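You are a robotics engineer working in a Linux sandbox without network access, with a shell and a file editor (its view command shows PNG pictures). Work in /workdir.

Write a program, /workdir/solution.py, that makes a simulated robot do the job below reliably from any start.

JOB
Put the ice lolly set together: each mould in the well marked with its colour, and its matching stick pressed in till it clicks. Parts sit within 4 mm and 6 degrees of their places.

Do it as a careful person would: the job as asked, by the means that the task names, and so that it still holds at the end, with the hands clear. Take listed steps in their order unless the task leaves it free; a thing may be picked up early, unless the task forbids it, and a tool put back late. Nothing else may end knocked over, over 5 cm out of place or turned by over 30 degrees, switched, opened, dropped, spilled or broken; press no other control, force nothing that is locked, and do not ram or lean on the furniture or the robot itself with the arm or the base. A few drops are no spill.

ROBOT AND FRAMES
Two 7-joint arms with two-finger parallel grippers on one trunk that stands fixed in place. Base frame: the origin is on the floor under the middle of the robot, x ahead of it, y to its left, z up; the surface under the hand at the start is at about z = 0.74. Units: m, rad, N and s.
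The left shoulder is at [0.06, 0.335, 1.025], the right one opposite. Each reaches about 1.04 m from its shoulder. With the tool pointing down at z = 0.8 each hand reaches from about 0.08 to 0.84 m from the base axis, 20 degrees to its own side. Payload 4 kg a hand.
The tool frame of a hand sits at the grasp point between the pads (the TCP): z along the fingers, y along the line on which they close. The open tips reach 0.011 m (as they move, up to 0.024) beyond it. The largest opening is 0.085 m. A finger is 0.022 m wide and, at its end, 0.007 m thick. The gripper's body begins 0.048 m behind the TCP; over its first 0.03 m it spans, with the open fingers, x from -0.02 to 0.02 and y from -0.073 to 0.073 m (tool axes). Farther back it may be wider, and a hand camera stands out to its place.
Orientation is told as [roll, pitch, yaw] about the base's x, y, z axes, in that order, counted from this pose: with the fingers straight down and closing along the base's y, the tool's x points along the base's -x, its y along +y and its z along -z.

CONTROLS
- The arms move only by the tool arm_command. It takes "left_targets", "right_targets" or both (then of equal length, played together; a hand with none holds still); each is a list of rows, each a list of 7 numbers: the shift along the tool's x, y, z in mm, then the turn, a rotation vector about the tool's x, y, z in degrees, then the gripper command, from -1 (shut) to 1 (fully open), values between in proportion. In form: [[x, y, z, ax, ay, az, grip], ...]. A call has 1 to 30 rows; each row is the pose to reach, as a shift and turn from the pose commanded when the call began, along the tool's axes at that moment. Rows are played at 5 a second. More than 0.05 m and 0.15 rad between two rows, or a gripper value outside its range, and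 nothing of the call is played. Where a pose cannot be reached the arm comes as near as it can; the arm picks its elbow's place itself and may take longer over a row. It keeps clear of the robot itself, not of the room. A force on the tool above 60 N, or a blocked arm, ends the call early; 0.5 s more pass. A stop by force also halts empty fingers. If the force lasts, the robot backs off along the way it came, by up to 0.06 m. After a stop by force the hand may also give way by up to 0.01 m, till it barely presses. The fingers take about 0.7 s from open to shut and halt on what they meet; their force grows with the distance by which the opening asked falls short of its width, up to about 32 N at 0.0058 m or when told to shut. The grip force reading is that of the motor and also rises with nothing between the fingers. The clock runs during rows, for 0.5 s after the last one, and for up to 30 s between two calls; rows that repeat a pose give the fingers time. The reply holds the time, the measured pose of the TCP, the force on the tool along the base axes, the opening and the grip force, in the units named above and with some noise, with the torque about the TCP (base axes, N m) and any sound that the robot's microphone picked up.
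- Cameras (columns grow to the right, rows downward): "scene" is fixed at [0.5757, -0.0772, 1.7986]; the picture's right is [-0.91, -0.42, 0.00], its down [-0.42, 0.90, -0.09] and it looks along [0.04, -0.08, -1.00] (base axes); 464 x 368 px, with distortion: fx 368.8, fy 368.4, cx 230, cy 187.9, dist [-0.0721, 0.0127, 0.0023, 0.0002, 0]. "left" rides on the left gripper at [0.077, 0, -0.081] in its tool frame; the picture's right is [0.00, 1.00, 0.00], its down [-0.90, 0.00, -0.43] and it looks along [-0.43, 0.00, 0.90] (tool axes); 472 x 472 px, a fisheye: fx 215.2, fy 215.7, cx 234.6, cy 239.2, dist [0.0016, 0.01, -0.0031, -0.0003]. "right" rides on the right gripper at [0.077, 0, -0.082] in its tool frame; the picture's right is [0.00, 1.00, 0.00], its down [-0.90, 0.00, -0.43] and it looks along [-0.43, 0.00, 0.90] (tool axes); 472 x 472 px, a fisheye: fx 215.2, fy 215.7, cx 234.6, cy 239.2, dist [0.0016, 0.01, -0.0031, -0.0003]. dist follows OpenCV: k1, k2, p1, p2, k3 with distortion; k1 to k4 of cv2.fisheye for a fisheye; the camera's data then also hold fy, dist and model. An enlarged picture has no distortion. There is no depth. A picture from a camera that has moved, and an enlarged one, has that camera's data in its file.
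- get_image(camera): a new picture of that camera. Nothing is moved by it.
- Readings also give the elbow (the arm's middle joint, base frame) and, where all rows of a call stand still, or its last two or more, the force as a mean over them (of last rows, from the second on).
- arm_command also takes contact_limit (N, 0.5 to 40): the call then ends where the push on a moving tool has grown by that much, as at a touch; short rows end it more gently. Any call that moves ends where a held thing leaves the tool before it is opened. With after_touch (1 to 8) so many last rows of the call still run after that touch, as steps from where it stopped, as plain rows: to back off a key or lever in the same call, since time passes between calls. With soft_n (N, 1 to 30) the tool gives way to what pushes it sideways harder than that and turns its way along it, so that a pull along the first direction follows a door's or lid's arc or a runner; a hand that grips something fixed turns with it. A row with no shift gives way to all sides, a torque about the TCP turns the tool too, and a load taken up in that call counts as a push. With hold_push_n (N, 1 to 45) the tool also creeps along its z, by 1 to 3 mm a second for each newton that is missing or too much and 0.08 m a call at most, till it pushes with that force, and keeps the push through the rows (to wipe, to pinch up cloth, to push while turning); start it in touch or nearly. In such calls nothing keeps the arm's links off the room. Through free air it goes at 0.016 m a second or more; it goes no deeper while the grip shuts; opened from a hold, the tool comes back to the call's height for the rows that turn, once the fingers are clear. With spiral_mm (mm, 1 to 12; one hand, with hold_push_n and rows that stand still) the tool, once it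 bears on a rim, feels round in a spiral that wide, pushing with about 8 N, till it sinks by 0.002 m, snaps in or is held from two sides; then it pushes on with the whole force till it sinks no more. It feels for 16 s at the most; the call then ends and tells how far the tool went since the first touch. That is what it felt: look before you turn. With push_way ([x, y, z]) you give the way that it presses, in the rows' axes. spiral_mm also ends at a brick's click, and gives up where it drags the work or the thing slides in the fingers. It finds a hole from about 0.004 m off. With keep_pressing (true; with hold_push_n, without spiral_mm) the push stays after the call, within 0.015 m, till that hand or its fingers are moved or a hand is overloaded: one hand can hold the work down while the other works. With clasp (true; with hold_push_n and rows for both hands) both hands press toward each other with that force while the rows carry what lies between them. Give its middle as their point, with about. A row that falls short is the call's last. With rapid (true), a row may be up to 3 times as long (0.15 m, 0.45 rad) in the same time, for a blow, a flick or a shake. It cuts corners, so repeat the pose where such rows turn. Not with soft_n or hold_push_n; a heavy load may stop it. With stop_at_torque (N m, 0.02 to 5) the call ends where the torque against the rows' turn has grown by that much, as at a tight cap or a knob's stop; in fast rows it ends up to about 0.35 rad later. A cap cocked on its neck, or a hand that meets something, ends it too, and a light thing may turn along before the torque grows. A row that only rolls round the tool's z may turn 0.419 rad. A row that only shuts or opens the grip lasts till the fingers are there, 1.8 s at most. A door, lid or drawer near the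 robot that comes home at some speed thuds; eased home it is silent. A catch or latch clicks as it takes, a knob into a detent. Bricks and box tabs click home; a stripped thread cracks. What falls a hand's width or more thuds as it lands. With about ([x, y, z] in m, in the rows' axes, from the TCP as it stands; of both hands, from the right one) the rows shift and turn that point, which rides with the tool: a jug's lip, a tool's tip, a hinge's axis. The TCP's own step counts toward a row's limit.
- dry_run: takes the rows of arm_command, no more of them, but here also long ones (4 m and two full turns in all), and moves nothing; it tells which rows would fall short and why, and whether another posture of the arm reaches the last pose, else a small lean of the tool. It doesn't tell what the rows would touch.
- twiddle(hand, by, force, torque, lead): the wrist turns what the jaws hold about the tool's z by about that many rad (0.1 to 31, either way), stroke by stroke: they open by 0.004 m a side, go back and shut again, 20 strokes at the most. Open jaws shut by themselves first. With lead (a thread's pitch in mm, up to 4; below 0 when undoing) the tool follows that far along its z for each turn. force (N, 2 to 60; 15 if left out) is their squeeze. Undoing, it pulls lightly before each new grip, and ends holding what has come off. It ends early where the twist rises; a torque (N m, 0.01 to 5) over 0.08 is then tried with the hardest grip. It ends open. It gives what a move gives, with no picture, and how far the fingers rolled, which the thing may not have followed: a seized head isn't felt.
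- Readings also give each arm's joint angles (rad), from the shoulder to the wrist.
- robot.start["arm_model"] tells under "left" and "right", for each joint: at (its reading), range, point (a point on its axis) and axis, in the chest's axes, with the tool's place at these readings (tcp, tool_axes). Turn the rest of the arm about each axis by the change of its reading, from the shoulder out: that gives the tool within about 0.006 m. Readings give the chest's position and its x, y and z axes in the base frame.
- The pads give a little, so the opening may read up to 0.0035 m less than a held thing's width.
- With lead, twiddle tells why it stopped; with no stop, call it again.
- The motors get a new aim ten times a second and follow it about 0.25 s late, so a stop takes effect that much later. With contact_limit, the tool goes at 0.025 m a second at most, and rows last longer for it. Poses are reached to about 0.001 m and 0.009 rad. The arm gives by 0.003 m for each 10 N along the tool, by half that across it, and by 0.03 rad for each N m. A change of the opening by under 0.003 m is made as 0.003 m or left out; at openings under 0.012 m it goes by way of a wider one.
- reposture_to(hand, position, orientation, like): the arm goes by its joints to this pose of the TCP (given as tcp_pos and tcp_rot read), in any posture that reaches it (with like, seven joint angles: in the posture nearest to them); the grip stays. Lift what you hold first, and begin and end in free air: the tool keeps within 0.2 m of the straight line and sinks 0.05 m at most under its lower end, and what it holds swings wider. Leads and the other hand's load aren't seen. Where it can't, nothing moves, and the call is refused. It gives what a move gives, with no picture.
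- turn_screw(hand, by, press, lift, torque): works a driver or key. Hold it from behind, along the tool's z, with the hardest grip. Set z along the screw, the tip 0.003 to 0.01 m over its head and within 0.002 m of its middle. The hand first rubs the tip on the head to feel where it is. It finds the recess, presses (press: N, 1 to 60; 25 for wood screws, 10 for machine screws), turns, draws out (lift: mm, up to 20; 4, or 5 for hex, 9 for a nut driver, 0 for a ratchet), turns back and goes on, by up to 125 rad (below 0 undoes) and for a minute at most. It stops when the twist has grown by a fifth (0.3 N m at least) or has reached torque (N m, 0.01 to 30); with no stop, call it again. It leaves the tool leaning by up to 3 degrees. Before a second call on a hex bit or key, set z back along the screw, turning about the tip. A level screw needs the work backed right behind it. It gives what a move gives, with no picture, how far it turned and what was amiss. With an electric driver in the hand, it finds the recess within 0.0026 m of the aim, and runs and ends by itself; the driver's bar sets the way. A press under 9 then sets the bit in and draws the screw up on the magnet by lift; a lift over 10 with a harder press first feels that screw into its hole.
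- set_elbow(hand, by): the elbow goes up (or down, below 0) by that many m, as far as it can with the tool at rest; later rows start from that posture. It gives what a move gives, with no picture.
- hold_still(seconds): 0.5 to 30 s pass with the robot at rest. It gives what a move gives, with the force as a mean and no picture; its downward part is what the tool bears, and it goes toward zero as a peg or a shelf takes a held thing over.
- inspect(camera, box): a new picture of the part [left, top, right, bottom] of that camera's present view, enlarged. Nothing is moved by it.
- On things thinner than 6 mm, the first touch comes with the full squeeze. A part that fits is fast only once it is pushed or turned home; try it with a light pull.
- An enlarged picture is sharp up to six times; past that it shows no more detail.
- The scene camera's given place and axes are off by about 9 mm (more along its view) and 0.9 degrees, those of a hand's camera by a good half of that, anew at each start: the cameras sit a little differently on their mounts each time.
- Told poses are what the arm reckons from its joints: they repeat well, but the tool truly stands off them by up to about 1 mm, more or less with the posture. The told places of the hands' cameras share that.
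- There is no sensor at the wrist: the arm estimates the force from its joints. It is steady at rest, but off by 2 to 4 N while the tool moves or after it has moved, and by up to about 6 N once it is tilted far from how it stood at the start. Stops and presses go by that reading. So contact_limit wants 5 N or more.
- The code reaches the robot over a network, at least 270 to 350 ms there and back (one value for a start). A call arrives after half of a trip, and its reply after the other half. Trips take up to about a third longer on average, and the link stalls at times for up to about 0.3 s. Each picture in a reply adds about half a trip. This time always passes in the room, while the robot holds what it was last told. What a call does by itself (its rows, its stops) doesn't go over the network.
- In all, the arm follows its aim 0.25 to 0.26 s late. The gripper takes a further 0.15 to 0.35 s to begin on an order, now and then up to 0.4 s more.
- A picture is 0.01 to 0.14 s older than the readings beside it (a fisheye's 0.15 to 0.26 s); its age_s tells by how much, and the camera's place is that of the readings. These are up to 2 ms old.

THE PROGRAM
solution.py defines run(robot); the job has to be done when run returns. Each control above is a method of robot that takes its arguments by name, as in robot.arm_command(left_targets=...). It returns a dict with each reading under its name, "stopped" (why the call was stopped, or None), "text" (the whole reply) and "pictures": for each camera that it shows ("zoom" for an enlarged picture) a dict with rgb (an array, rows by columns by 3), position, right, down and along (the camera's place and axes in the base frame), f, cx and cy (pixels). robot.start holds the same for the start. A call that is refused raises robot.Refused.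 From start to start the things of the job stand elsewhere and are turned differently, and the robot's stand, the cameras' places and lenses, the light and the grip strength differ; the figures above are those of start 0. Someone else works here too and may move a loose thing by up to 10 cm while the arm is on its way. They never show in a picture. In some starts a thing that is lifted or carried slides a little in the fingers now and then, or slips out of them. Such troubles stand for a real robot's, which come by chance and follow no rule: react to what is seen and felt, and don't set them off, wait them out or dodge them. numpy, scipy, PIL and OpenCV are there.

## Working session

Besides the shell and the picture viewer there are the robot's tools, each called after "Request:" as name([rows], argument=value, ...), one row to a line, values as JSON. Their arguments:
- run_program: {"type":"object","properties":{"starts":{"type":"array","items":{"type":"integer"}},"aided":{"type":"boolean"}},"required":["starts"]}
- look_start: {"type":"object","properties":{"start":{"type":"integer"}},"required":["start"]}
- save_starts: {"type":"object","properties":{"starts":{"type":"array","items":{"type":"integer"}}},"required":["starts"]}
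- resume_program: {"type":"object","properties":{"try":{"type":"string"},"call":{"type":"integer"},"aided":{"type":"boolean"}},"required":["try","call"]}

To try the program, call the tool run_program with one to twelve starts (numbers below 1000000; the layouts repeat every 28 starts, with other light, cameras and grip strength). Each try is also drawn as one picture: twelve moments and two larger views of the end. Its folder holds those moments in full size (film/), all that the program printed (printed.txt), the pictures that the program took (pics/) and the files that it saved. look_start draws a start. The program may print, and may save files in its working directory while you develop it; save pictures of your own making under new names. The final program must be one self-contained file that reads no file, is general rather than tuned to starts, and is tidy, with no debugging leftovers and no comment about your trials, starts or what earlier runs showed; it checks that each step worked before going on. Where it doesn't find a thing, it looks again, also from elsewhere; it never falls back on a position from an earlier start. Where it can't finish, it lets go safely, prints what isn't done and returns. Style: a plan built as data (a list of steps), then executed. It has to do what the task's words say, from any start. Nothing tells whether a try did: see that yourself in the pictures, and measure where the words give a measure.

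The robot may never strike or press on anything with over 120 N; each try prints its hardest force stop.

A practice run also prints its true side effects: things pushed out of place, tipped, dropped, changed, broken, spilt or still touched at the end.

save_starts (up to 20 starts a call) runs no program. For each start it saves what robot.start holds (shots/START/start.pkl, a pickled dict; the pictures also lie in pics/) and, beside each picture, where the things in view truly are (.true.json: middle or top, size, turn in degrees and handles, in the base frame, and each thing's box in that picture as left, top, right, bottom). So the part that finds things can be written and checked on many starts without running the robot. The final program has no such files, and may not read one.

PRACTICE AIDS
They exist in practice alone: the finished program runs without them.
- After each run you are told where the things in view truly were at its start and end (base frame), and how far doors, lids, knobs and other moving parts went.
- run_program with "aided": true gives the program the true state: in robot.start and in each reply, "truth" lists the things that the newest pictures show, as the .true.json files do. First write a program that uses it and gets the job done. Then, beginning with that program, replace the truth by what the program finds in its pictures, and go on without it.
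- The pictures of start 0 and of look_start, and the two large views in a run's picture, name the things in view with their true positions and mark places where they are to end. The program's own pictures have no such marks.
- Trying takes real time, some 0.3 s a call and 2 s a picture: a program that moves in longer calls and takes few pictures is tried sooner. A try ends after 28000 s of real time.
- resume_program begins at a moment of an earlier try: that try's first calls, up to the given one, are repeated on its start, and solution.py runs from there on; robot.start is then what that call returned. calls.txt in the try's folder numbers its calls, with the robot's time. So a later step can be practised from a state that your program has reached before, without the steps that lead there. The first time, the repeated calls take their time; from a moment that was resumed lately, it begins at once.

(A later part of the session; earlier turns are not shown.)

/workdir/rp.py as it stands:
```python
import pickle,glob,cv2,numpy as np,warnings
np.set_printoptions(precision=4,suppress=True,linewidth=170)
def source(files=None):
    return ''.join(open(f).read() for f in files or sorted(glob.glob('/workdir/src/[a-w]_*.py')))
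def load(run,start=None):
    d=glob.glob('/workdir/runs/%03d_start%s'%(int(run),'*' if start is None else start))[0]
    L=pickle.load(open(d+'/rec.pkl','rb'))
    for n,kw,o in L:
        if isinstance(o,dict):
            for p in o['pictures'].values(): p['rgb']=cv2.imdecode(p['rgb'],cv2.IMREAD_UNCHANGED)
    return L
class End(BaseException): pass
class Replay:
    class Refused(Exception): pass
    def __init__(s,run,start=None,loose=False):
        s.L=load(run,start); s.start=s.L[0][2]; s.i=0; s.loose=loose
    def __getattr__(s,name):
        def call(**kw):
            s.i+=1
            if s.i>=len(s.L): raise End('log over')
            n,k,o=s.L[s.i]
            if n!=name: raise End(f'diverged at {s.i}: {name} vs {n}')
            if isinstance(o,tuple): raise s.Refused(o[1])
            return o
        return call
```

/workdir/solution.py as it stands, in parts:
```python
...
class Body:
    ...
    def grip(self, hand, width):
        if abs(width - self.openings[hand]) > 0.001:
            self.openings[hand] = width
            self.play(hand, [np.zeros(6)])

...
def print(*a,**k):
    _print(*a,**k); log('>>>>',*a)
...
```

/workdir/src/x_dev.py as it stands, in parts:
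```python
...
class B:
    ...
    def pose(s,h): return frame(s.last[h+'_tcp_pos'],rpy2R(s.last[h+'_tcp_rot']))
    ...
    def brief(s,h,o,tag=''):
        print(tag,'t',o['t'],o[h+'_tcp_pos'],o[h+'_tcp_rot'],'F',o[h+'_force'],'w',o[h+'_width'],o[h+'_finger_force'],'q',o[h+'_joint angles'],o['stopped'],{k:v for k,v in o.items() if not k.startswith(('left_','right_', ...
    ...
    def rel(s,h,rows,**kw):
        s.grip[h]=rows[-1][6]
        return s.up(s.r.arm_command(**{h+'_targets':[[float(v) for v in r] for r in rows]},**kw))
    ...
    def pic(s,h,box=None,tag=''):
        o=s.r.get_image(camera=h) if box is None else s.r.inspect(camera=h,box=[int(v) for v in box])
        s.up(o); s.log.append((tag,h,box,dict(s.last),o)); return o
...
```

```bash
cd /workdir && cat src/f_body.py src/g_pilot.py
```

```text
# ---------------------------------------------------------------- the robot

@dataclass(eq=False)
class Thing:
    kind: str
    colour: str = ""
    pose: np.ndarray = None
    seated: bool = False

    def __str__(self):
        return f"{self.colour} {self.kind}".strip()

    def boxes(self):
        return moved(self.pose, SOLIDS[self.kind])

    def pieces(self):
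        return [carry(self.pose, piece) for piece in PIECES[self.kind]]

    def middle(self):
        return np.mean([pose[:3, 3] for pose, _ in self.boxes()], axis=0)

    def corners(self):
        return carry(self.pose, PLATE) if self.kind == "stand" else np.concatenate(self.pieces())


@dataclass
class Load:
    """A part in a hand; the grip tells how it sat there at the last look."""
    hand: str
    part: Thing
    grip: "Grip"


class Body:
    """The robot's controls in terms of poses, with its newest readings."""

    def __init__(self, robot):
        self.robot = robot
        self.readings = dict(robot.start)
        chest = np.array(robot.start["chest position"])
        self.arms = {hand: Arm(robot.start["arm_model"][hand], chest) for hand in HANDS}
        pictures = robot.start["pictures"]
        self.tints = {camera: grey_balance(picture["rgb"]) for camera, picture in pictures.items()}
        self.mounts = {camera: np.eye(4) for camera in pictures}
        self.lenses = {hand: View(pictures[hand], hand, self.tints[hand]) for hand in HANDS}
        self.cameras = {hand: inverse(self.pose(hand)) @ self.lenses[hand].told for hand in HANDS}
        self.openings = dict.fromkeys(HANDS, OPEN)
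        self.load = None
        self.sounds = []

    def pose(self, hand):
        axes = Rotation.from_euler("xyz", self.readings[f"{hand}_tcp_rot"]).as_matrix() @ TOOL_DOWN
        return frame(self.readings[f"{hand}_tcp_pos"], axes)

    def posture(self, hand):
        return np.array(self.readings[f"{hand}_joint angles"])

    def width(self, hand):
        return max(self.readings[f"{hand}_width"], 0.0)

    def holds(self, hand):
        return self.load is not None and self.load.hand == hand

    def held(self):
        """The part in the hand, where it is now."""
        load = self.load
        return Thing(load.part.kind, load.part.colour, self.pose(load.hand) @ inverse(load.grip.grasp))

    def boxes(self, hand):
        """The hand and what it holds, in the tool's frame."""
        held = moved(inverse(self.load.grip.grasp), SOLIDS[self.load.part.kind]) if self.holds(hand) else []
        return hand_boxes(self.width(hand)) + held

    def note(self, reply):
        """Takes in a reply; a held part that has left the fingers is a setback."""
        self.readings.update(reply)
        self.sounds.append(str(reply.get("heard", "")))
        if self.load is not None and self.width(self.load.hand) < 0.002:
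            part, self.load = self.load.part, None
            raise Setback(f"the {part} slipped out of the fingers")
        return reply

    def play(self, hand, rows, **stops):
        grip = 2 * self.openings[hand] / OPEN - 1
        targets = [[float(value) for value in (*(1000 * row[:3]), *np.degrees(row[3:]), grip)] for row in rows]
        try:
            return self.note(self.robot.arm_command(**{f"{hand}_targets": targets}, **stops))
        except self.robot.Refused as refusal:
            raise Setback(f"a move was refused: {refusal}") from refusal

    def slide(self, hand, goal, pace=0.025, **stops):
        """Moves the tool straight to a pose; tells whether it came there without a stop."""
        way = as_vector(inverse(self.pose(hand)) @ goal)
        needed = max(np.linalg.norm(way[:3]) / pace, np.linalg.norm(way[3:]) / 0.1)
        count = int(np.clip(np.ceil(needed), 1, 28))
        rows = [way * min(i / count, 1) for i in range(1, count + 3)]
        return not self.play(hand, rows, **stops)["stopped"]

    def go(self, hand, goal, **options):
        if not self.slide(hand, goal, **options):
            raise Setback(f"the {hand} hand was stopped: {self.readings['stopped']}")
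        if gap(self.pose(hand), goal)[0] > 0.008:
            raise Setback(f"the {hand} hand fell short of its aim")

    def bear(self, hand, goal, limit):
        """Moves slowly towards a pose till the tool bears on something, and leaves no push on it."""
        if self.slide(hand, goal, pace=0.002, contact_limit=limit):
            self.play(hand, [as_vector(inverse(goal) @ self.pose(hand))] * 2)

    def follow(self, hand, poses):
        """Takes the tool through closely spaced poses; tells whether the arm kept up with them."""
        for first in range(0, len(poses), 24):
            stretch = poses[first:first + 24]
            rows = [as_vector(inverse(self.pose(hand)) @ pose) for pose in stretch]
            if self.play(hand, rows + rows[-1:])["stopped"]:
                raise Setback(f"the {hand} hand was stopped: {self.readings['stopped']}")
            if np.any(np.array(gap(self.pose(hand), stretch[-1])) > (0.01, 0.04)):
                return False
        return True

    def grip(self, hand, width):
        if abs(width - self.openings[hand]) > 0.001:
            self.openings[hand] = width
            self.play(hand, [np.zeros(6)])

    def swing(self, hand, posture):
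        """Goes by the joints to a posture; tells whether the robot agreed to."""
        goal = self.arms[hand].forward(posture)[0][0]
        angles = Rotation.from_matrix(goal[:3, :3] @ TOOL_DOWN).as_euler("xyz")
        try:
            reply = self.robot.reposture_to(hand=hand, position=goal[:3, 3].tolist(),
                                            orientation=angles.tolist(), like=posture.tolist())
        except self.robot.Refused:
            return False
        if self.note(reply)["stopped"]:
            raise Setback(f"the {hand} arm was stopped: {reply['stopped']}")
        return True

    def look(self, hand, points=None, past_load=True):
        """A picture from a hand's camera: all of it, or enlarged round some points."""
        if points is None:
            reply, name = self.robot.get_image(camera=hand), hand
        else:
            lens = self.lenses[hand]
            pixels = lens.project(points, self.pose(hand) @ self.cameras[hand] @ self.mounts[hand])
            low, high = pixels.min(axis=0), pixels.max(axis=0)
            size = np.array(lens.paint.shape[::-1]) - 1
            half = np.clip((high - low).max() / 2 + 18, 45, 150)
            middle = np.clip((low + high) / 2, half, size - half)
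            corners = [int(value) for value in (*(middle - half), *(middle + half))]
            reply, name = self.robot.inspect(camera=hand, box=corners), "zoom"
        self.note(reply)
        view = View(reply["pictures"][name], hand, self.tints[hand], self.mounts[hand])
        view.blinds = moved(self.pose(hand), finger_boxes(self.width(hand)) + [box((-20, -66, -92), (20, 66, -46))])
        if self.load is not None and past_load:
            view.blinds += [(pose, half + 0.003) for pose, half in self.held().boxes()]
            view.paint[view.covered_by(self.held().pieces())] = UNSURE
        return view


# ---------------------------------------------------------------- moving about

SWIVELS = np.linspace(-1.4, 1.4, 15)
SIDE = {"left": 1, "right": -1}
SIGHT = turn(-0.25 * Y) @ Z


def leaning(position, yaw, lean):
    """A tool pose that points down and by lean ahead, turned by yaw."""
    return frame(position, turn(yaw * Z) @ turn(-lean * Y) @ TOOL_DOWN)


def link_points(joints):
    """Points along the upper arm and the forearm, from the joints' points."""
    shoulder, elbow, wrist = (joints[..., None, i, :] for i in (1, 3, 5))
    shares = np.linspace(0, 1, 5)[:, None]
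    return np.concatenate([shoulder + shares[2:] * (elbow - shoulder), elbow + shares[1:] * (wrist - elbow)], axis=-2)


class Pilot:
    """Finds postures and ways for an arm, and takes it along them; the other arm waits aside."""

    def __init__(self, body, scene):
        self.body, self.scene = body, scene
        self.parked = set()

    def postures(self, hand, paths):
        """For tool paths (n by m poses): the cost of the best way to hold the arm, and its m postures."""
        arm, count = self.body.arms[hand], paths.shape[:2]
        q = arm.solve(paths.reshape(-1, 4, 4), SWIVELS).reshape(*count, len(SWIVELS), 7)
        slack = np.minimum(q - arm.low, arm.high - q)
        bend, wrist = q[..., 3].min(axis=1), np.abs(q[..., 5]).min(axis=1)
        slack = np.delete(slack, 3, axis=-1).min(axis=(1, 3))
        folded = arm.high[3] - q[..., 3].max(axis=1)
        jerk = np.abs(q - q[:, :1]).max(axis=(1, 3))
        cost = (0.4 * np.abs(SWIVELS - 0.4 * SIDE[hand]) + 6 * np.maximum(0, 0.45 - slack)
                + 4 * np.maximum(0, 0.7 - bend) + 4 * np.maximum(0, 0.3 - folded)
                + 3 * np.maximum(0, 0.5 - wrist) + np.maximum(0, jerk - 0.5)
                + 0.1 * np.abs(q[:, 0] - self.body.posture(hand)).max(axis=-1))
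        cost[(slack < 0.12) | (bend < 0.22) | (folded < 0.04) | (wrist < 0.15) | (jerk > 1.3)] = np.inf
        usable = np.isfinite(cost)
        if usable.any():
            links = link_points(arm.forward(q[:, 0][usable])[1])
            cost[usable] += np.where(box_distance(links, [TABLE_TOP, *ROOM, ANYTHING]).min(axis=(1, 2)) < 0.055,
                                     np.inf, 0)
        best = cost.argmin(axis=1)
        return cost.min(axis=1), q[np.arange(count[0]), :, best]

    def raised(self, hand, posture, height):
        """A posture with the tool higher by about that much, drawn in where the arm is at its length."""
        arm = self.body.arms[hand]
        for _ in range(int(np.ceil(height / 0.04))):
            tool = arm.forward(posture)[0][0]
            inward = unit(arm.shoulder - tool[:3, 3]) * (1, 1, 0)
            steps = [shifted(tool, 0.04 * Z + pull * inward) for pull in (0, 0.01, 0.02, -0.02)]
            higher, arrived = arm.refine([posture] * len(steps), np.array(steps), 10)
            usable = arrived & (arm.slack(higher) > 0.05) & (higher[:, 3] > 0.2)
            if not usable.any():
                break
            posture = higher[np.argmax(usable)]
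        return posture

    def is_free(self, hand, start, end, obstacles):
        """Whether the joints can turn evenly between two postures with everything kept well clear."""
        q = np.linspace(start, end, int(np.abs(end - start).max() / 0.04) + 2)
        tools, joints, _ = self.body.arms[hand].forward(q)
        return (clearance(tools, self.body.boxes(hand), obstacles).min() > 0.022
                and box_distance(link_points(joints), obstacles).min() > 0.055)

    def glide(self, hand, posture):
        """Leads the tool along the way it has when the joints turn evenly to a posture."""
        body, arm = self.body, self.body.arms[hand]
        tools = arm.forward(np.linspace(body.posture(hand), posture, 200))[0]
        steps = [max(np.array(gap(a, b)) / (0.035, 0.095)) for a, b in zip(tools, tools[1:])]
        progress = np.r_[0, np.cumsum(steps)]
        marks = np.linspace(0, progress[-1], int(1.1 * progress[-1]) + 2)[1:]
        kept = body.follow(hand, tools[np.minimum(np.searchsorted(progress, marks), len(tools) - 1)])
        off = np.abs(posture - body.posture(hand)).max()
        if not kept or off > 0.9: log('glide', hand, kept, len(marks), np.round(posture - body.posture(hand), 2))  #DEV
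        if not kept:
            self.swing(hand, posture)
        elif off > 0.45:
            for stop in np.linspace(body.posture(hand), posture, int(off / 0.5) + 2)[1:]:
                body.swing(hand, arm.refine(stop, tools[-1])[0][0])

    def swing(self, hand, posture, splits=3):
        """Has the robot turn the joints to a posture, in halves where it finds the way too wide."""
        start = self.body.posture(hand)
        if self.body.swing(hand, posture):
            return
        if splits == 0:
            raise Setback(f"the {hand} arm found no way")
        self.swing(hand, (start + posture) / 2, splits - 1)
        self.swing(hand, posture, splits - 1)

    def travel(self, hand, goal, posture=None):
        """Takes the tool to a pose: straight up as far as needed, over by the joints, and straight down."""
        body, arm = self.body, self.body.arms[hand]
        if posture is None:
            cost, postures = self.postures(hand, goal[None, None])
            if not np.isfinite(cost[0]):
                raise Setback(f"a pose is out of the {hand} arm's reach")
            posture = postures[0, 0]
        self.parked.discard(hand)
        start, end = body.posture(hand), arm.refine(posture, goal)[0][0]
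        middle = self.postures(hand, leaning((0.5, 0.2 * SIDE[hand], 1.08), 0, 0.3)[None, None])[1][0, 0]
        lifts = (0, 0.04, 0.08, 0.12, 0.2)
        starts, ends = ({lift: self.raised(hand, q, lift) for lift in lifts} for q in (start, end))
        unseen = ([ANYTHING], []) if self.scene.sure else ([ANYTHING],)
        for extra, detour, (rise, fall) in itertools.product(
                unseen, ([], [middle]), sorted(itertools.product(lifts, repeat=2), key=sum)):
            way = [starts[rise], *detour, ends[fall]]
            if all(self.is_free(hand, a, b, self.scene.obstacles() + extra) for a, b in zip(way, way[1:])):
                break
        else:
            raise Setback(f"there is no free way for the {hand} arm")
        if not extra or detour: log('travel', len(extra), len(detour), rise, fall)  #DEV
        if rise:
            body.go(hand, arm.forward(way[0])[0][0])
        for stop in way[1:]:
            self.glide(hand, stop)
        body.go(hand, goal)

    def park(self, hand):
        if hand not in self.parked:
            self.travel(hand, leaning((0.33, 0.62 * SIDE[hand], 1.08), 0.3 * SIDE[hand], 0.1))
            self.parked.add(hand)

    def make_room_for(self, hand):
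        self.park(HANDS[1 - HANDS.index(hand)])

    def viewpoints(self, hand, target, count):
        """Tool poses from which a hand's camera sees a point, as unlike each other as the arm can make them."""
        eye = self.body.cameras[hand][:3, 3]
        grid = np.array(list(itertools.product(np.arange(-np.pi, np.pi, np.pi / 8), (-0.2, 0.05, 0.35, 0.6),
                                               (0.22, 0.27, 0.33, 0.42))))
        poses = np.array([leaning(target, yaw, lean) @ frame(-eye - distance * SIGHT) for yaw, lean, distance in grid])
        cost = self.postures(hand, poses[:, None])[0] + 6 * grid[:, 2]
        cost[clearance(poses, self.body.boxes(hand), [ANYTHING, *self.scene.obstacles()]) < 0.025] = np.inf
        sights, sides = poses[:, :3, :3] @ SIGHT, poses[:, :3, 1]
        novelty, chosen = 2 - 2 * np.linalg.norm(sights + Z, axis=1), []
        while len(chosen) < count and np.isfinite(cost).any():
            best = np.argmin(cost - novelty)
            cost[best] = np.inf
            apart = 4 * np.linalg.norm(sights - sights[best], axis=1) + np.linalg.norm(sides - sides[best], axis=1)
            novelty = np.minimum(novelty, apart) if chosen else np.minimum(apart, 3)
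            chosen.append(best)
        return list(poses[chosen])
```

```bash
cd /workdir && cat src/h_grips.py src/x_rec.py; cat ev.py ev2.py st.py
```

```text
# ---------------------------------------------------------------- choosing grips and stops on the way

@dataclass(eq=False)
class Grip:
    """A way to hold a part, and how unwelcome it is.

    Grasp is the tool's pose in the part's frame. Aim is that pose before the fingers close: where it
    differs, they come on askew and turn the part on the table as they close."""
    grasp: np.ndarray
    aim: np.ndarray
    width: float
    opening: float
    cost: float


# Part, closing axis, width, height on the part's axis, fingertips past that point (all mm), and the cost
# of each tilt (degrees from the part's axis; below 0 the camera is on the side of the part's foot).
GRIP_TABLE = [
    ("mould", X, 49.5, -16, 0, {-25: 0, -36: 0.1, -14: 0.4, 0: 1.2, 18: 1.5, 34: 1.8}),
    ("mould", Y, 25.6, -16, 0, {-25: 0, -36: 0.1, -14: 0.4, 0: 1.2, 18: 1.5, 34: 1.8}),
    ("mould", X, 49.5, -12, 2, {-48: 0.5, -60: 0.9}),
    ("mould", Y, 25.6, -12, 8, {-48: 0.5, -60: 0.9}),
    ("mould", X, 48, -24, 6, {-75: 1.2, -90: 1.2, -110: 1.2, 70: 1.5, 90: 1.2, 110: 1.2}),
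    ("mould", Y, 24, -24, 10, {-75: 1.2, -90: 1.2, -110: 1.2, 70: 1.5, 90: 1.2, 110: 1.2}),
    ("mould", X, 44, -68, 1, {-135: 1.5, 135: 1.5}),
    ("stick", X, 28, 18, 1, {-50: 0, -58: 0.2, -44: 0.4}),
    ("stick", X, 28, 21, 2.5, {-66: 0.6, -75: 1.2}),
    ("stick", X, 28, 24, 11, {-30: 0, -15: 0.3, 0: 0.6, 18: 1.2, 34: 1.5}),
    ("stick", X, 28, 23, 4.5, {-90: 0.5, -106: 0.5, 75: 1.0, 90: 0.6, 106: 0.5}),
    ("stick", X, 28, 29, 2, {-122: 0.9, 122: 0.9}),
    ("stick", Y, 12, 25, 11, {-42: 0.3, -30: 0.2, -15: 0.4, 0: 0.7, 18: 1.3, 34: 1.6}),
    ("stick", Y, 12, 26, 6, {-55: 0.8, -75: 1.2, -90: 1.2, 75: 1.2, 90: 1.2}),
    ("stick", X, 57.6, 1.7, 7, {-75: 1.6, -90: 1.4, -106: 1.4, -130: 1.5, 75: 1.6, 90: 1.4, 106: 1.4, 130: 1.5}),
    ("stick", X, 12, -30, 9, {-80: 2, -106: 1.8, -130: 1.8, -148: 2, 80: 2, 106: 1.8, 130: 1.8, 148: 2}),
    ("stick", X, 12, -48, 7, {-80: 2.3, -106: 2.1, -130: 2.1, -150: 2.3, 80: 2.3, 106: 2.1, 130: 2.1, 150: 2.3}),
    ("stick", X, 12, -54, 4, {-106: 2.6, -118: 2.6, -132: 2.6, 106: 2.6, 118: 2.6, 132: 2.6}),
]
SKEWS = {-48: (-45, -25, 25, 45)}
NEAR = 0.045
LIFTS = {"table": 0.05, "rim": 0.11, "seat": 0.11}


def grips_for(kind):
    grips = []
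    for part, closing, width, height, past, costs in GRIP_TABLE:
        skews = np.radians([0, *SKEWS.get(height, ())])
        for tilt, side, skew in itertools.product(costs if part == kind else (), (0, np.pi), skews):
            axes = turn((side + closing[0] * np.pi / 2) * Z) @ turn(np.radians(tilt) * Y) @ TOOL_DOWN
            back = frame((past / 1000 - tip_reach(width / 1000)) * Z)
            up = RESTS[kind][0][2, :3] * (1, np.sign(-axes[1, 2]), 1)
            grasp, aim = (frame(mm(0, 0, height), turn(angle * up) @ axes) @ back for angle in (0, skew))
            opening = (width + 11 + 45 * abs(skew)) / 1000
            grips.append(Grip(grasp, aim, width / 1000, opening, costs[tilt] + 1.5 * abs(skew)))
    return grips


def backed(tools, distance):
    return tools @ frame(-distance * Z)


def hovering(tools):
    """Where the empty hand comes to a grip from, and leaves it by."""
    return shifted(backed(tools, 0.075), 0.03 * Z)


@dataclass
class Move:
    """One carry of a part: by which hand and grip, to what sort of place, and to what pose there."""
    hand: str
    grip: Grip
    place: str
    pose: np.ndarray


class Planner:
    """Finds the next carry of a part: to its seat, or to a stop from where another grip will do that."""

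    def __init__(self, pilot, scene):
        self.pilot, self.scene = pilot, scene
        self.grips = {kind: grips_for(kind) for kind in RESTS}

    def ways(self, hand, tools, place):
        """The cost and the postures of the arm at grips, over them, and backed away from them."""
        return self.pilot.postures(hand, np.stack([tools, shifted(tools, LIFTS[place] * Z), hovering(tools)], axis=1))

    def costs(self, tools, grip, place, obstacles, slack=0.0):
        """For each tool pose and hand, the cost of taking or leaving a part; endless where it can't be done."""
        costs = np.full((len(tools), len(HANDS)), np.inf)
        boxes = hand_boxes(grip.opening, grip.width)
        rows = np.flatnonzero((tools[:, 2, 2] < -0.1) & (clearance(tools, boxes, [TABLE_TOP], 0.002) > 0.001 - slack))
        if len(rows):
            costs[rows] = np.array([self.ways(hand, tools[rows], place)[0] for hand in HANDS]).T
            rows = np.flatnonzero(np.isfinite(costs).any(axis=1))
        if len(rows):
            tools = tools[rows]
            path = np.stack([*(backed(tools, back) for back in (0, 0.015, 0.03, NEAR)), hovering(tools),
                             *(shifted(tools, up * Z) for up in (0.02, 0.045, 0.075))], axis=1)
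            room = clearance(path, boxes, obstacles[1:], 0.008).min(axis=1)
            costs[rows] += np.where(room > 0.0005 - slack, 150 * (0.008 - room), np.inf)[:, None]
        return costs

    def pick_costs(self, part, grip, obstacles):
        """The cost for each hand of taking a part with a grip where it is."""
        aim = part.pose @ grip.aim
        if not np.allclose(grip.aim, grip.grasp):
            turned = aim @ inverse(grip.grasp)
            if abs(turned[2, 2] - part.pose[2, 2]) > 0.1 or clearance(turned, SOLIDS[part.kind], obstacles[1:]) < 0:
                return np.full(len(HANDS), np.inf)
        return self.costs(aim[None], grip, "table", obstacles)[0]

    def perches(self, part):
        """A stick can wait askew on the rim of its own mould, far enough off the middle not to be gripped."""
        if part.kind == "mould":
            return []
        return [self.scene.seat(part) @ frame(mm(x, 0, 6), turn(np.radians(yaw) * Z))
                for yaw in (-60, -45, 45, 60, 90) for x in (-8, 8)]

    def spots(self, part, obstacles):
        """Poses of the part at rest on free stretches of the table."""
        points = np.array(list(itertools.product(np.arange(0.38, 0.75, 0.03), np.arange(-0.65, 0.36, 0.03), [TABLE])))
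        room = box_distance(points + 0.02 * Z, obstacles[1:]).min(axis=1)
        merit = np.minimum(room, 0.15) - 0.15 * np.linalg.norm(points[:, :2] - (0.52, -0.05), axis=1)
        chosen = []
        for i in np.argsort(-merit):
            if room[i] > 0.08 and len(chosen) < 8 and all(np.linalg.norm(points[i] - other) > 0.11 for other in chosen):
                chosen.append(points[i])
        rests = RESTS[part.kind][:2 if part.kind == "mould" else 1]
        return [level(*point[:2], yaw) @ rest for point in chosen for yaw in np.arange(12) * np.pi / 6 for rest in rests]

    def hindrance(self, sticks, others):
        """How much harder some sticks are to press in once the others stand in their moulds."""
        extra = [solid for other in others for solid in moved(self.scene.seat(other), SOLIDS["stick"])]
        total = 0
        for stick, (sign, added) in itertools.product(sticks, ((1, extra), (-1, []))):
            obstacles, seat = self.scene.obstacles(without=stick) + added, self.scene.seat(stick)
            total += sign * min(4, *(grip.cost + self.costs((seat @ grip.grasp)[None], grip, "seat", obstacles).min()
                                     for grip in self.grips["stick"][:6]))
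        return total

    def next_move(self, part, load=None, shunned=(), places=("seat", "rim", "table")):
        """The best next carry of a part, from where it lies or from the hand; None if there is none."""
        obstacles = self.scene.obstacles(without=part)
        grips = self.grips[part.kind] + ([load.grip] if load else [])
        own = np.array([grip.cost + 1.5 * shunned.count(grip) for grip in grips])
        if load:
            entry = np.full((len(HANDS), len(grips)), np.inf)
            entry[HANDS.index(load.hand), -1] = 0
            own[-1] = np.inf
        else:
            entry = np.array([self.pick_costs(part, grip, obstacles) for grip in grips]).T + own
        to_go = np.full_like(entry, np.inf)
        stops = np.empty(entry.shape, object)
        layers = [("seat", 0, lambda: [self.scene.seat(part)]), ("rim", 3, lambda: self.perches(part)),
                  ("table", 3, lambda: self.spots(part, obstacles))]
        for place, price, find in layers:
            found = find() if place in places and np.isfinite(entry).any() else []
            if not found:
                continue
            poses = np.array([pose @ twin for pose in found for twin in (np.eye(4), HALF_TURN)])
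            costs = np.full((len(poses), *entry.shape), np.inf)
            for column, grip in enumerate(grips):
                if np.isfinite(entry[:, column]).any() or grip.cost < 1:
                    costs[..., column] = self.costs(poses @ grip.grasp, grip, place, obstacles, 0.002 * (load is not None and grip is load.grip))
            for _ in range(2):
                onward = 0 if place == "seat" else price + (costs + own + to_go).min(axis=(1, 2), keepdims=True)
                totals = costs + (np.minimum(onward, 50) if load and place == "table" else onward)
                for index in map(tuple, np.argwhere(totals.min(axis=0) < to_go)):
                    best = totals[(slice(None), *index)].argmin()
                    to_go[index], stops[index] = totals[(best, *index)], (place, poses[best])
            if (entry + to_go).min() < 4.5:
                break
        self.last_cost = (entry + to_go).min()  #DEV
        if not np.isfinite(entry + to_go).any():
            return None
        row, column = np.unravel_index(np.argmin(entry + to_go), entry.shape)
        return Move(HANDS[row], grips[column], *stops[row, column])


LOG=[]
def log(*a):
    out=[]; i=0; a=list(a)
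    while i<len(a):
        x=a[i]
        if isinstance(x,Fit):
            D=a[i+1]; out.append('seen %.2f agree %.2f bare %.2f d %s r %s'%(x.seen,x.agree,x.bare,np.round((x.pose[:3,3]-D[:3,3])*1000,1),np.round(np.degrees(turn_vector(x.pose[:3,:3]@D[:3,:3].T)),1))); i+=1
        elif isinstance(x,Move):
            g=x.grip; out.append('%s %.0f/%.0f%s %s %s'%(x.hand,g.width*1000,np.degrees(np.arccos(-g.grasp[2,2]))*np.sign(g.grasp[2,0]+1e-9),'' if np.allclose(g.aim,g.grasp,atol=0.2) else 'skew',x.place,np.round(x.pose[:2,3],3)))
        elif isinstance(x,(float,np.floating)): out.append('%.4f'%x)
        elif isinstance(x,tuple): out.append(str(np.round(x,4)))
        else: out.append(str(x))
        i+=1
    LOG.append('[%d] '%CALLS[0]+' '.join(out))
CALLS=[0]
_print=print
def print(*a,**k):
    _print(*a,**k); log('>>>>',*a)
import pickle, time, traceback
class Recorder:
    """dev only: logs calls and replies (without pixels) for offline replay"""
    def __init__(s, robot):
        s._r=robot; s.Refused=robot.Refused; s.start=robot.start; s._log=[('start',{},s._strip(robot.start))]
    def _strip(s,o):
        o=dict(o); o['pictures']={k:{**p,'rgb':cv2.imencode('.png',p['rgb'])[1]} for k,p in o.get('pictures',{}).items()}; return o
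    def __getattr__(s,name):
        f=getattr(s._r,name)
        def call(**kw):
            CALLS[0]+=1
            try: o=f(**kw)
            except s.Refused as e:
                s._log.append((name,kw,('refused',str(e)))); raise
            s._log.append((name,kw,s._strip(o))); return o
        return call
    def _save(s): pickle.dump(s._log,open('rec.pkl','wb'))
_run=run
def run(robot):
    rec=Recorder(robot); t0=time.process_time()
    try: _run(rec)
    except Exception: traceback.print_exc(file=__import__('sys').stdout)
    finally:
        rec._save(); open('log.txt','w').write('\n'.join(LOG)+'\n'); print('calls',len(rec._log),'cpu %.0f'%(time.process_time()-t0))
import os; os.environ['OPENBLAS_NUM_THREADS']='1'
from rp import *
exec(source())
import collections,sys
def cases(kind,pat='*'):
    for f in sorted(glob.glob('v/set/%s.pkl'%pat)):
        for c in pickle.load(open(f,'rb')):
            if c['case']==kind: yield c
def view_of(c):
    p=dict(c['pic']); p['rgb']=cv2.imdecode(p['rgb'],cv2.IMREAD_UNCHANGED); v=View(p,c['hand'],c['tint'],c['mount']); v.blinds=c['blinds']
    if c['case']!='load' and c['held']: v.paint[v.covered_by(Thing(*c['held']).pieces())]=UNSURE
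    return v
def true_pose(c,kind=None,colour=None,like=None):
    kind=kind or c['thing'][0]; colour=colour or c['thing'][1]
    for t in c['truth'] or []:
        if t['name']==(f'{colour} lolly {kind}' if kind!='stand' else 'lolly stand'):
            R=turn(np.radians(t['yaw'])*Z)@turn(np.radians(t['tilt'])*X); P=frame(np.array(t['centre'])+R@[0,0,{'mould':.0425,'stick':.010,'stand':-.02}[kind]],R)
            if like is not None and t['tilt']>0 and gap(P,like)[1]>gap(P@HALF_TURN,like)[1]: P=P@HALF_TURN
            elif like is not None and gap(P,like)[1]>2: P=P@HALF_TURN
            return P,t['tilt']
    return None,None
def err(P,T): return np.r_[(P[:3,3]-T[:3,3])*1000,abs(np.degrees(np.arccos(np.clip(P[2,2],-1,1))-np.arccos(np.clip(T[2,2],-1,1))))]
def gname(g,w): return '%.0f/%.0f'%(w*1000,np.degrees(np.arccos(-g[2,2]))*np.sign(g[2,0]+1e-9))
def scene_of(c):
    s=Scene(); s.well_colours=c['cols']; s.sure=True; hs=iter(s.holders)
    for k,col,p,se in c['things']:
        t=s.stand if k=='stand' else s.leaflet if k=='leaflet' else next(hs) if k=='holder' else s.parts[k,col]
        t.pose,t.seated=p,se
    return s
if __name__=='__main__':
  S=collections.defaultdict(list)
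  for c in cases('load'):
    T,_=true_pose(c,like=c['thing'][2])
    if T is None or (c['run']=='012_start3' and 240<c['call']<560): continue
    e0=err(c['tool']@inverse(c['grasp0']),T); e1=err(c['after'],T)
    S[c['thing'][0],gname(c['grasp0'],c['gwidth'])].append((np.linalg.norm(e0[:3]),e0[3],np.linalg.norm(e1[:3]),e1[3]))
    if np.linalg.norm(e0[:3])>3.2 or e0[3]>3: print(c['run'],c['call'],c['thing'][:2],gname(c['grasp0'],c['gwidth']),e0.round(1),e1.round(1))
  for k,v in sorted(S.items()): v=np.array(v); print(k,len(v),'mean',v.mean(0).round(1),'max',v.max(0).round(1))
from ev import *
import ev
from multiprocessing import Pool
C=[c for c in cases('load') if not (c['run']=='012_start3' and c['call']>240) and not (c['run']=='014_start4' and c['call']>550)]
def one(i):
    c=C[i]; k,col=c['thing'][:2]; g=c['tool']@inverse(c['grasp0']); T,_=true_pose(c,like=g)
    if T is None: return None
    v=view_of(c); oth=[t for t in scene_of(c).known() if t.colour==col]; out=[]
    for sp,reach in (((.0012,.0012,.0012,.015,.015,.015),.004),((.005,.002,.005,.03,.06,.03),.007)):
        f=fit_pose({col:PIECES[k]},[v],g,sp,reach,oth,c['tool'][:3,:3]); e=err(f.pose,T); out+=[f.seen,f.agree,np.linalg.norm(e[:3]),e[3]]
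    e=err(g,T)
    return (c['run'],c['call'],k,gname(c['grasp0'],c['gwidth']),np.r_[np.linalg.norm(e[:3]),e[3],out])
if __name__=='__main__':
    R=[r for r in Pool(2).map(one,range(len(C))) if r]; S=collections.defaultdict(list)
    np.set_printoptions(precision=2)
    for r in R:
        S[r[2:4]].append(r[4])
        if r[4][3]<0.72 or r[4][4]>2.8 or r[4][5]>2: print(*r)
    for k,v in sorted(S.items()): v=np.array(v); print(k,len(v),v.mean(0)[[0,1,4,5,8,9]],'max',v.max(0)[[4,5,8,9]])
"""state of a recorded run at a call, by replay with the run's own code"""
from rp import *
import glob,io,contextlib
class Stop(BaseException): pass
def state(run,start,call,hook=None):
    d=glob.glob('/workdir/runs/%03d_start%s'%(int(run),start))[0]
    G={}; exec(open(d+'/solution.py').read().split('import pickle, time, traceback')[0],G)
    r=Replay(run,start); jobs=[]
    init=G['Job'].__init__
    def i2(s,robot): init(s,robot); jobs.append(s)
    G['Job'].__init__=i2
    r.L=r.L[:call]
    if hook: hook(G,r)
    try:
        with contextlib.redirect_stdout(io.StringIO()): G['run'](r)
    except End as e:
        if 'over' not in str(e): print(e)
    return G,jobs[0]
```

```bash
cd /workdir && ls runs | tail -12 && cat show.py && python3 show.py 14:4 494-508 | cut -c1-330 && grep -n "^\[\(49\|50\)" runs/014_start4/log.txt | cut -c1-200; cat src/x_dev.py | head -60
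```

```text
010_start0
010_start15
011_start0
012_start0
012_start3
013_start3
014_start1
014_start11
014_start2
014_start4
014_start5
014_start7
import sys
from rp import *
run=sys.argv[1]; st=None
if ':' in run: run,st=run.split(':')
L=load(run,st)
for rng in sys.argv[2:]:
    a,b=(rng.split('-')+[rng])[:2]
    for i in range(int(a),int(b)+1):
        n,kw,o=L[i]
        if isinstance(o,tuple): print(i,n,o); continue
        h='left' if ('left_targets' in kw or kw.get('hand')=='left' or kw.get('camera')=='left') else 'right'
        if n in('inspect','get_image'): print(i,n,kw); continue
        t=kw.get(h+'_targets')
        print(i,n,h,(len(t),np.round(t[-1],1)) if t else '',{k:v for k,v in kw.items() if 'targets' not in k and n=='arm_command'},'pos',o[h+'_tcp_pos'],'F',o[h+'_force'],'w',o[h+'_width'],'t',o['t'],o.get('heard',''),(o['stopped'] or '')[:150])
494 inspect {'camera': 'right', 'box': [142, 152, 328, 338]}
495 inspect {'camera': 'right', 'box': [181, 72, 287, 178]}
496 arm_command right (3, array([14. ,  1.2, 19.9,  0.3,  2. ,  0.9, -1. ])) {} pos [0.7877, -0.1923, 0.9491] F [-0.2, -0.2, 1.5] w 0.0119 t 1067.5  
497 inspect {'camera': 'right', 'box': [146, 155, 328, 338]}
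498 inspect {'camera': 'right', 'box': [176, 84, 291, 199]}
499 arm_command right (3, array([-0.1, -0. ,  0.4,  0. , -3.4, -0.5, -1. ])) {} pos [0.7877, -0.1918, 0.9495] F [0.0, 0.4, 1.3] w 0.0119 t 1070.1  
500 arm_command right (4, array([23.8, -0.9, 36.7,  0. , -0.4,  0. , -1. ])) {'contact_limit': 7} pos [0.7881, -0.1926, 0.905] F [1.4, 1.4, -0.3] w 0.0119 t 1073.0  
501 arm_command right (28, array([28. ,  0.2, 42.1, -0.3, -0.1,  0.2, -1. ])) {'contact_limit': 14} pos [0.7895, -0.1913, 0.8693] F [0.0, 0.6, 2.3] w 0.0119 t 1079.2  stopped in row 27 (right hand): the force on the tool changed by as much as was asked; the commanded pose now lies on the row's line, as far along as 
502 arm_command right (13, array([13. , -0.9, 15.7, -0.3,  1.4,  0.2, -1. ])) {'contact_limit': 26} pos [0.7907, -0.1915, 0.8687] F [-3.7, -0.5, 23.0] w 0.0119 t 1082.5  
503 arm_command right (2, array([-13.2,   0.7, -14.9,   0.1,  -1.6,  -0. ,  -1. ])) {} pos [0.7907, -0.1914, 0.869] F [-0.2, 0.9, 4.1] w 0.0119 t 1083.7  
504 arm_command right (16, array([17.5, -0.8, 19.9, -0.1,  1.6,  0.1, -1. ])) {'contact_limit': 40} pos [0.7917, -0.1913, 0.8683] F [-5.8, -1.4, 30.4] w 0.0119 t 1087.7  
505 arm_command right (2, array([-17.4,   0.9, -19.3,  -0.1,  -1.9,   0.1,  -1. ])) {} pos [0.7916, -0.1917, 0.8686] F [-0.9, 1.4, 4.2] w 0.0119 t 1088.9  
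506 arm_command right (1, array([ 0. ,  0. ,  0. ,  0. ,  0. ,  0. , -0.5])) {} pos [0.7917, -0.1918, 0.8665] F [0.4, -1.2, 0.8] w 0.0227 t 1090.3  
507 arm_command right (6, array([  0. ,   0. , -45. ,   0. ,   0. ,   0. ,  -0.5])) {} pos [0.7662, -0.1948, 0.9042] F [0.4, 1.3, -1.0] w 0.0227 t 1092.3  
508 arm_command right (5, array([-16.4,   0.5, -53.8,  -0. ,   0.1,   0. ,  -0.5])) {} pos [0.7478, -0.1962, 0.9572] F [1.2, 0.3, 0.0] w 0.0227 t 1094.1  
146:[494] in hand green stick seen 0.21 agree 0.82 bare 0.02 d [ 1.3  0.9 -0.4] r [-0.1 -1.9 -0.1]
147:[495] measure green mould seen 0.13 agree 0.95 bare 0.05 d [-1.1  1.8  0.5] r [-0.2  0.1 -1. ]
148:[497] in hand green stick seen 0.20 agree 0.80 bare 0.03 d [-2.9 -0.7  0.8] r [-0.4  3.8 -0.4]
149:[498] measure green mould seen 0.12 agree 0.92 bare 0.08 d [ 0.  -0.4  0.3] r [ 0.1  0.2 -0.1]
150:[501] lower 5.5 [0.0, 0.6, 2.3] True 
151:[503] lower 5.2 [-0.2, 0.9, 4.1] False 
152:[505] lower 4.8 [-0.9, 1.4, 4.2] False 
153:[509] measure green stick seen 0.15 agree 0.95 bare 0.00 d [-3.2  0.6 -0.2] r [-0.1 -5.   0.3]
154:[509] MOVE green stick False right 12/18 seat [ 0.794 -0.192] 1.8725 1094.1000
import pickle, time
def rpy2R(r): return Rotation.from_euler('xyz',r).as_matrix()@TOOL_DOWN
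def R2rpy(R): return Rotation.from_matrix(R@TOOL_DOWN).as_euler('xyz')
class B:
    def __init__(s,robot):
        s.r=robot; s.last=dict(robot.start); s.grip={'left':1,'right':1}; s.log=[]
        s.arm={h:Arm(robot.start['arm_model'][h],np.array(robot.start['chest position'])) for h in HANDS} if 'arm_model' in robot.start else None
    def up(s,o):
        s.last.update(o); return o
    def pose(s,h): return frame(s.last[h+'_tcp_pos'],rpy2R(s.last[h+'_tcp_rot']))
    def q(s,h): return np.array(s.last[h+'_joint angles'])
    def brief(s,h,o,tag=''):
        print(tag,'t',o['t'],o[h+'_tcp_pos'],o[h+'_tcp_rot'],'F',o[h+'_force'],'w',o[h+'_width'],o[h+'_finger_force'],'q',o[h+'_joint angles'],o['stopped'],{k:v for k,v in o.items() if not k.startswith(('left_','right_','chest','left joints','right joints')) and k not in('t','text','stopped','truth','pictures')})
    def go(s,h,T,grip=None,step=0.04,astep=0.13,hold=1,**kw):
        if grip is not None: s.grip[h]=grip
        while True:
            D=inverse(s.pose(h))@T; d=D[:3,3]; w=turn_vector(D[:3,:3])
            n=int(max(1,np.ceil(np.linalg.norm(d)/step),np.ceil(np.linalg.norm(w)/astep)))
            rows=[[*(d*1000*k/n),*np.degrees(w*k/n),s.grip[h]] for k in range(1,min(n,30-hold)+1)]
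            rows+=[rows[-1]]*hold
            o=s.up(s.r.arm_command(**{h+'_targets':[[float(v) for v in r] for r in rows]},**kw))
            if n<=30-hold or o['stopped']: return o
    def rel(s,h,rows,**kw):
        s.grip[h]=rows[-1][6]
        return s.up(s.r.arm_command(**{h+'_targets':[[float(v) for v in r] for r in rows]},**kw))
    def ik(s,h,T):
        A=s.arm[h]; sw=np.linspace(-1.2,1.2,13); q=A.solve(T[None],sw)[0]; q,ok=A.refine(q,T)
        c=0.3*np.abs(sw-(0.4 if h=='left' else -0.4))+3*np.maximum(0,0.4-A.slack(q))+100*(~ok)+100*(A.slack(q)<0.03)+2*np.maximum(0,0.5-np.abs(q[:,5]))
        return q[np.argmin(c)] if c.min()<50 else None
    def jump(s,h,T):
        q=s.ik(h,T)
        if q is None: print('no ik'); return None
        t0=s.last['t']; q0=s.q(h)
        try: o=s.up(s.r.reposture_to(hand=h,position=T[:3,3].tolist(),orientation=R2rpy(T[:3,:3]).tolist(),like=q.tolist()))
        except s.r.Refused as e: print('refused',e); return None
        print('jump dq %.2f'%np.abs(q-q0).max(),'dt %.1f'%(o['t']-t0),'qerr',np.round(s.q(h)-q,2),'err',np.round(gap(s.pose(h),T),4),o['stopped'])
        return o
    def pic(s,h,box=None,tag=''):
        o=s.r.get_image(camera=h) if box is None else s.r.inspect(camera=h,box=[int(v) for v in box])
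        s.up(o); s.log.append((tag,h,box,dict(s.last),o)); return o
    def zoomat(s,h,p,r,tag=''):
        c=s.r.start['pictures'][h] if 'arm_model' in s.r.start else dict(f=215.2,cx=234.6,cy=239.2)
        C=s.pose(h)@CAM; v=carry(inverse(C),p); th=np.arctan2(np.hypot(v[0],v[1]),v[2]); uv=c['f']*th*unit(v[:2])+[c['cx'],c['cy']]
        k=c['f']*r/np.linalg.norm(v)
        return s.pic(h,np.clip([uv[0]-k,uv[1]-k,uv[0]+k,uv[1]+k],0,471),tag)
    def save(s): pickle.dump(s.log,open('log.pkl','wb'))
CAM=frame([0.0767,0,-0.0813],np.array([[0,1,0],[-0.9018,0,-0.4322],[-0.4322,0,0.9018]]).T)
def lookpose(p,d,yaw,tilt):
    R=turn(Z*yaw)@turn(Y*tilt)@TOOL_DOWN
    return frame(np.array(p)-R@(CAM[:3,3]+d*CAM[:3,2]),R)
def tru(o,n):
    for t in o['truth']:
        if t['name']==n: return t
```

```bash
cd /workdir && cp solution.py solution_dev_backup.py && cat > sp_test.py <<'EOF'
def run(robot):
    b=B(robot); h='right'; b.grip[h]=-1
    def tr(o):
        for t in o.get('truth',[]):
            if t['name'] in('green lolly stick','green lolly mould','lolly stand'): print('   ',t['name'],t['centre'],t.get('yaw'),t.get('tilt'))
    o=b.pic(h); tr(o)
    T=b.pose(h); down=T[:3,:3].T@-Z
    o=b.rel(h,[[0,0,0,0,0,0,-1]]*3,hold_push_n=16,spiral_mm=5,push_way=down.tolist())
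    print(o['text'][:1500]); print({k:v for k,v in o.items() if k not in('text','truth','pictures') and not k.startswith('left')})
    o=b.pic(h); tr(o)
    o=b.rel(h,[[0,0,0,0,0,0,-0.5]]*1); b.brief(h,o)
    o=b.rel(h,[[0,0,-15*i,0,0,0,-0.5] for i in range(1,5)]); b.brief(h,o)
    o=b.pic(h); tr(o)
EOF
cat src/a_head.py src/b_kin.py src/x_dev.py sp_test.py > solution.py
```

```text
(no output)
```

Request:
resume_program(try="014_start4", call=501, aided=true)

```text
start 4: the program ran to its end; ended at 1101 s after 6 calls; force stops 0; side effects: none; picture: runs/015_start4/film.png
truly, at the start (base frame, m): lolly stand middle [0.713, -0.163, 0.76], turned -175.0 degrees; red lolly mould middle [0.429, -0.31, 0.782], turned 25.0 degrees; orange lolly mould middle [0.622, -0.356, 0.782], turned -44.0 degrees; yellow lolly mould middle [0.455, -0.108, 0.782], turned -171.0 degrees; green lolly mould middle [0.528, -0.293, 0.782], turned 17.0 degrees; blue lolly mould middle [0.392, -0.1, 0.782], turned 109.0 degrees; purple lolly mould middle [0.498, -0.515, 0.782], turned -154.0 degrees; red lolly stick middle [0.761, -0.601, 0.76], turned 163.0 degrees; orange lolly stick middle [0.738, 0.324, 0.76], turned 119.0 degrees; yellow lolly stick middle [0.396, 0.049, 0.76], turned 89.0 degrees; green lolly stick middle [0.422, -0.482, 0.76], turned -1.0 degrees; blue lolly stick middle [0.744, -0.348, 0.76], turned 109.0 degrees; purple lolly stick middle [0.395, 0.186, 0.76], turned -103.0 degrees; stick holder middle [0.56, -0.63, 0.772], turned -90.0 degrees; stick holder middle [0.543, 0.306, 0.772], turned -106.0 degrees
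truly, at the end (base frame, m): lolly stand middle [0.727, -0.164, 0.76], turned -175.0 degrees; red lolly mould middle [0.798, -0.126, 0.786], turned -174.0 degrees; orange lolly mould middle [0.724, -0.133, 0.786], turned 5.0 degrees; yellow lolly mould middle [0.649, -0.14, 0.786], turned -175.0 degrees; green lolly mould middle [0.805, -0.192, 0.786], turned 5.0 degrees; blue lolly mould middle [0.73, -0.199, 0.786], turned -174.0 degrees; purple lolly mould middle [0.656, -0.207, 0.786], turned -175.0 degrees; red lolly stick middle [0.761, -0.601, 0.76], turned 163.0 degrees; orange lolly stick middle [0.738, 0.324, 0.76], turned 119.0 degrees; yellow lolly stick middle [0.396, 0.049, 0.76], turned 89.0 degrees; green lolly stick middle [0.806, -0.192, 0.82], turned 6.0 degrees; blue lolly stick middle [0.731, -0.199, 0.819], turned 6.0 degrees; purple lolly stick middle [0.656, -0.206, 0.819], turned 6.0 degrees; leaflet middle [0.964, -0.183, 0.873], turned -90.0 degrees
_rot: [0.004, -0.103, 0.298]
left_force: [2.2, -0.2, 1.1]
left_mean force: [2.03, -0.17, 0.91]
left_torque: [-0.14, 0.14, -0.11]
left_width: 0.0396
left_finger_force: 0.0
left_joint angles: [-0.862, 0.14, 0.003, 1.604, -0.056, 1.311, -2.562]
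left_elbow: [0.0941, 0.378, 1.442]
right_tcp_pos: [0.7954, -0.1945, 0.8655]
right_tcp_rot: [0.019, -0.611, 0.096]
right_force: [1.1, 1.3, 0.9]
right_mean force: [-0.69, 0.32, 8.43]
right_torque: [-0.29, 0.16, -0.1]
right_width: 0.0119
right_finger_force: 30.9
right_joint angles: [-0.19, 1.005, -0.799, 1.328, 1.274, 0.649, 2.192]
right_elbow: [0.4049, -0.4041, 1.254]
right joints allow a turn about the tool's z of: [6.283, -0.873]
the right tool went since the first touch: [0.0048, -0.0029, -0.0034]
chest position: [0.0, -0.0001, 1.0249]
chest axes: [[1.0, 0.0, 0.0], [0.0, 1.0, 0.0], [0.0, 0.0, 1.0]]
heard: snap
stopped in row 3 (right hand): it sank and bears again, or is held from two sides; the commanded pose is now the measured one
{'stopped': 'stopped in row 3 (right hand): it sank and bears again, or is held from two sides; the commanded pose is now the measured one', 't': 1097.4, 'right_tcp_pos': [0.7954, -0.1945, 0.8655], 'right_tcp_rot': [0.019, -0.611, 0.096], 'right_force': [1.1, 1.3, 0.9], 'right_mean force': [-0.69, 0.32, 8.43], 'right_torque': [-0.29, 0.16, -0.1], 'right_width': 0.0119, 'right_finger_force': 30.9, 'right_joint angles': [-0.19, 1.005, -0.799, 1.328, 1.274, 0.649, 2.192], 'right_elbow': [0.4049, -0.4041, 1.254], "right joints allow a turn about the tool's z of": [6.283, -0.873], 'the right tool went since the first touch': [0.0048, -0.0029, -0.0034], 'chest position': [0.0, -0.0001, 1.0249], 'chest axes': [[1.0, 0.0, 0.0], [0.0, 1.0, 0.0], [0.0, 0.0, 1.0]], 'heard': 'snap', 'stopped in row 3 (right hand)': 'it sank and bears again, or is held from two sides; the commanded pose is now the measured one'}
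    lolly stand [0.727, -0.164, 0.76] -175.0 0
    green lolly mould [0.805, -0.193, 0.787] 6.0 1
    green lolly stick [0.805, -0.194, 0.82] 6.0 3
 t 1099.2 [0.7953, -0.1945, 0.8653] [0.019, -0.611, 0.096] F [1.3, 1.2, -0.1] w 0.0209 0.0 q [-0.19, 1.004, -0.798, 1.328, 1.276, 0.649, 2.19] None {}
 t 1100.8 [0.7611, -0.1991, 0.9139] [0.019, -0.611, 0.096] F [0.4, -1.0, 0.9] w 0.0209 0.0 q [-0.239, 0.883, -0.845, 1.429, 1.216, 0.679, 2.194] None {}
    lolly stand [0.727, -0.164, 0.76] -175.0 0
    green lolly mould [0.805, -0.192, 0.786] 5.0 0
    green lolly stick [0.806, -0.192, 0.82] 6.0 2
```

```bash
cd /workdir && head -5 runs/015_start4/printed.txt | cut -c1-600; python3 tru.py 14:4 "lolly stand" | head -20; cat tru.py
```

```text
    lolly stand [0.714, -0.163, 0.76] -175.0 0
    green lolly mould [0.793, -0.192, 0.787] 5.0 2
    green lolly stick [0.8, -0.191, 0.823] 6.0 5
t: 1097.4
left_tcp_pos: [0.3298, 0.6198, 1.0799]
0 stand [ 713. -163.  760. -175.    0.]
504 stand [ 715. -163.  760. -175.    0.]
import sys
from rp import *
run=sys.argv[1]; st=None
if ':' in run: run,st=run.split(':')
L=load(run,st); keys=sys.argv[2].split(','); last={}
a,b=map(int,sys.argv[3].split('-')) if len(sys.argv)>3 else (0,len(L))
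for i in range(a,min(b+1,len(L))):
    o=L[i][2]
    if isinstance(o,dict):
        for t in o.get('truth',[]):
            if any(k in t['name'] for k in keys):
                v=np.r_[np.array(t['centre'])*1000,t['yaw'],t['tilt']]; n=t['name']+('L' if 'holder' in t['name'] and v[1]>-200 else '')
                if n not in last or np.abs(v-last[n]).max()>1.5: print(i,n.replace('lolly ',''),v); last[n]=v
```

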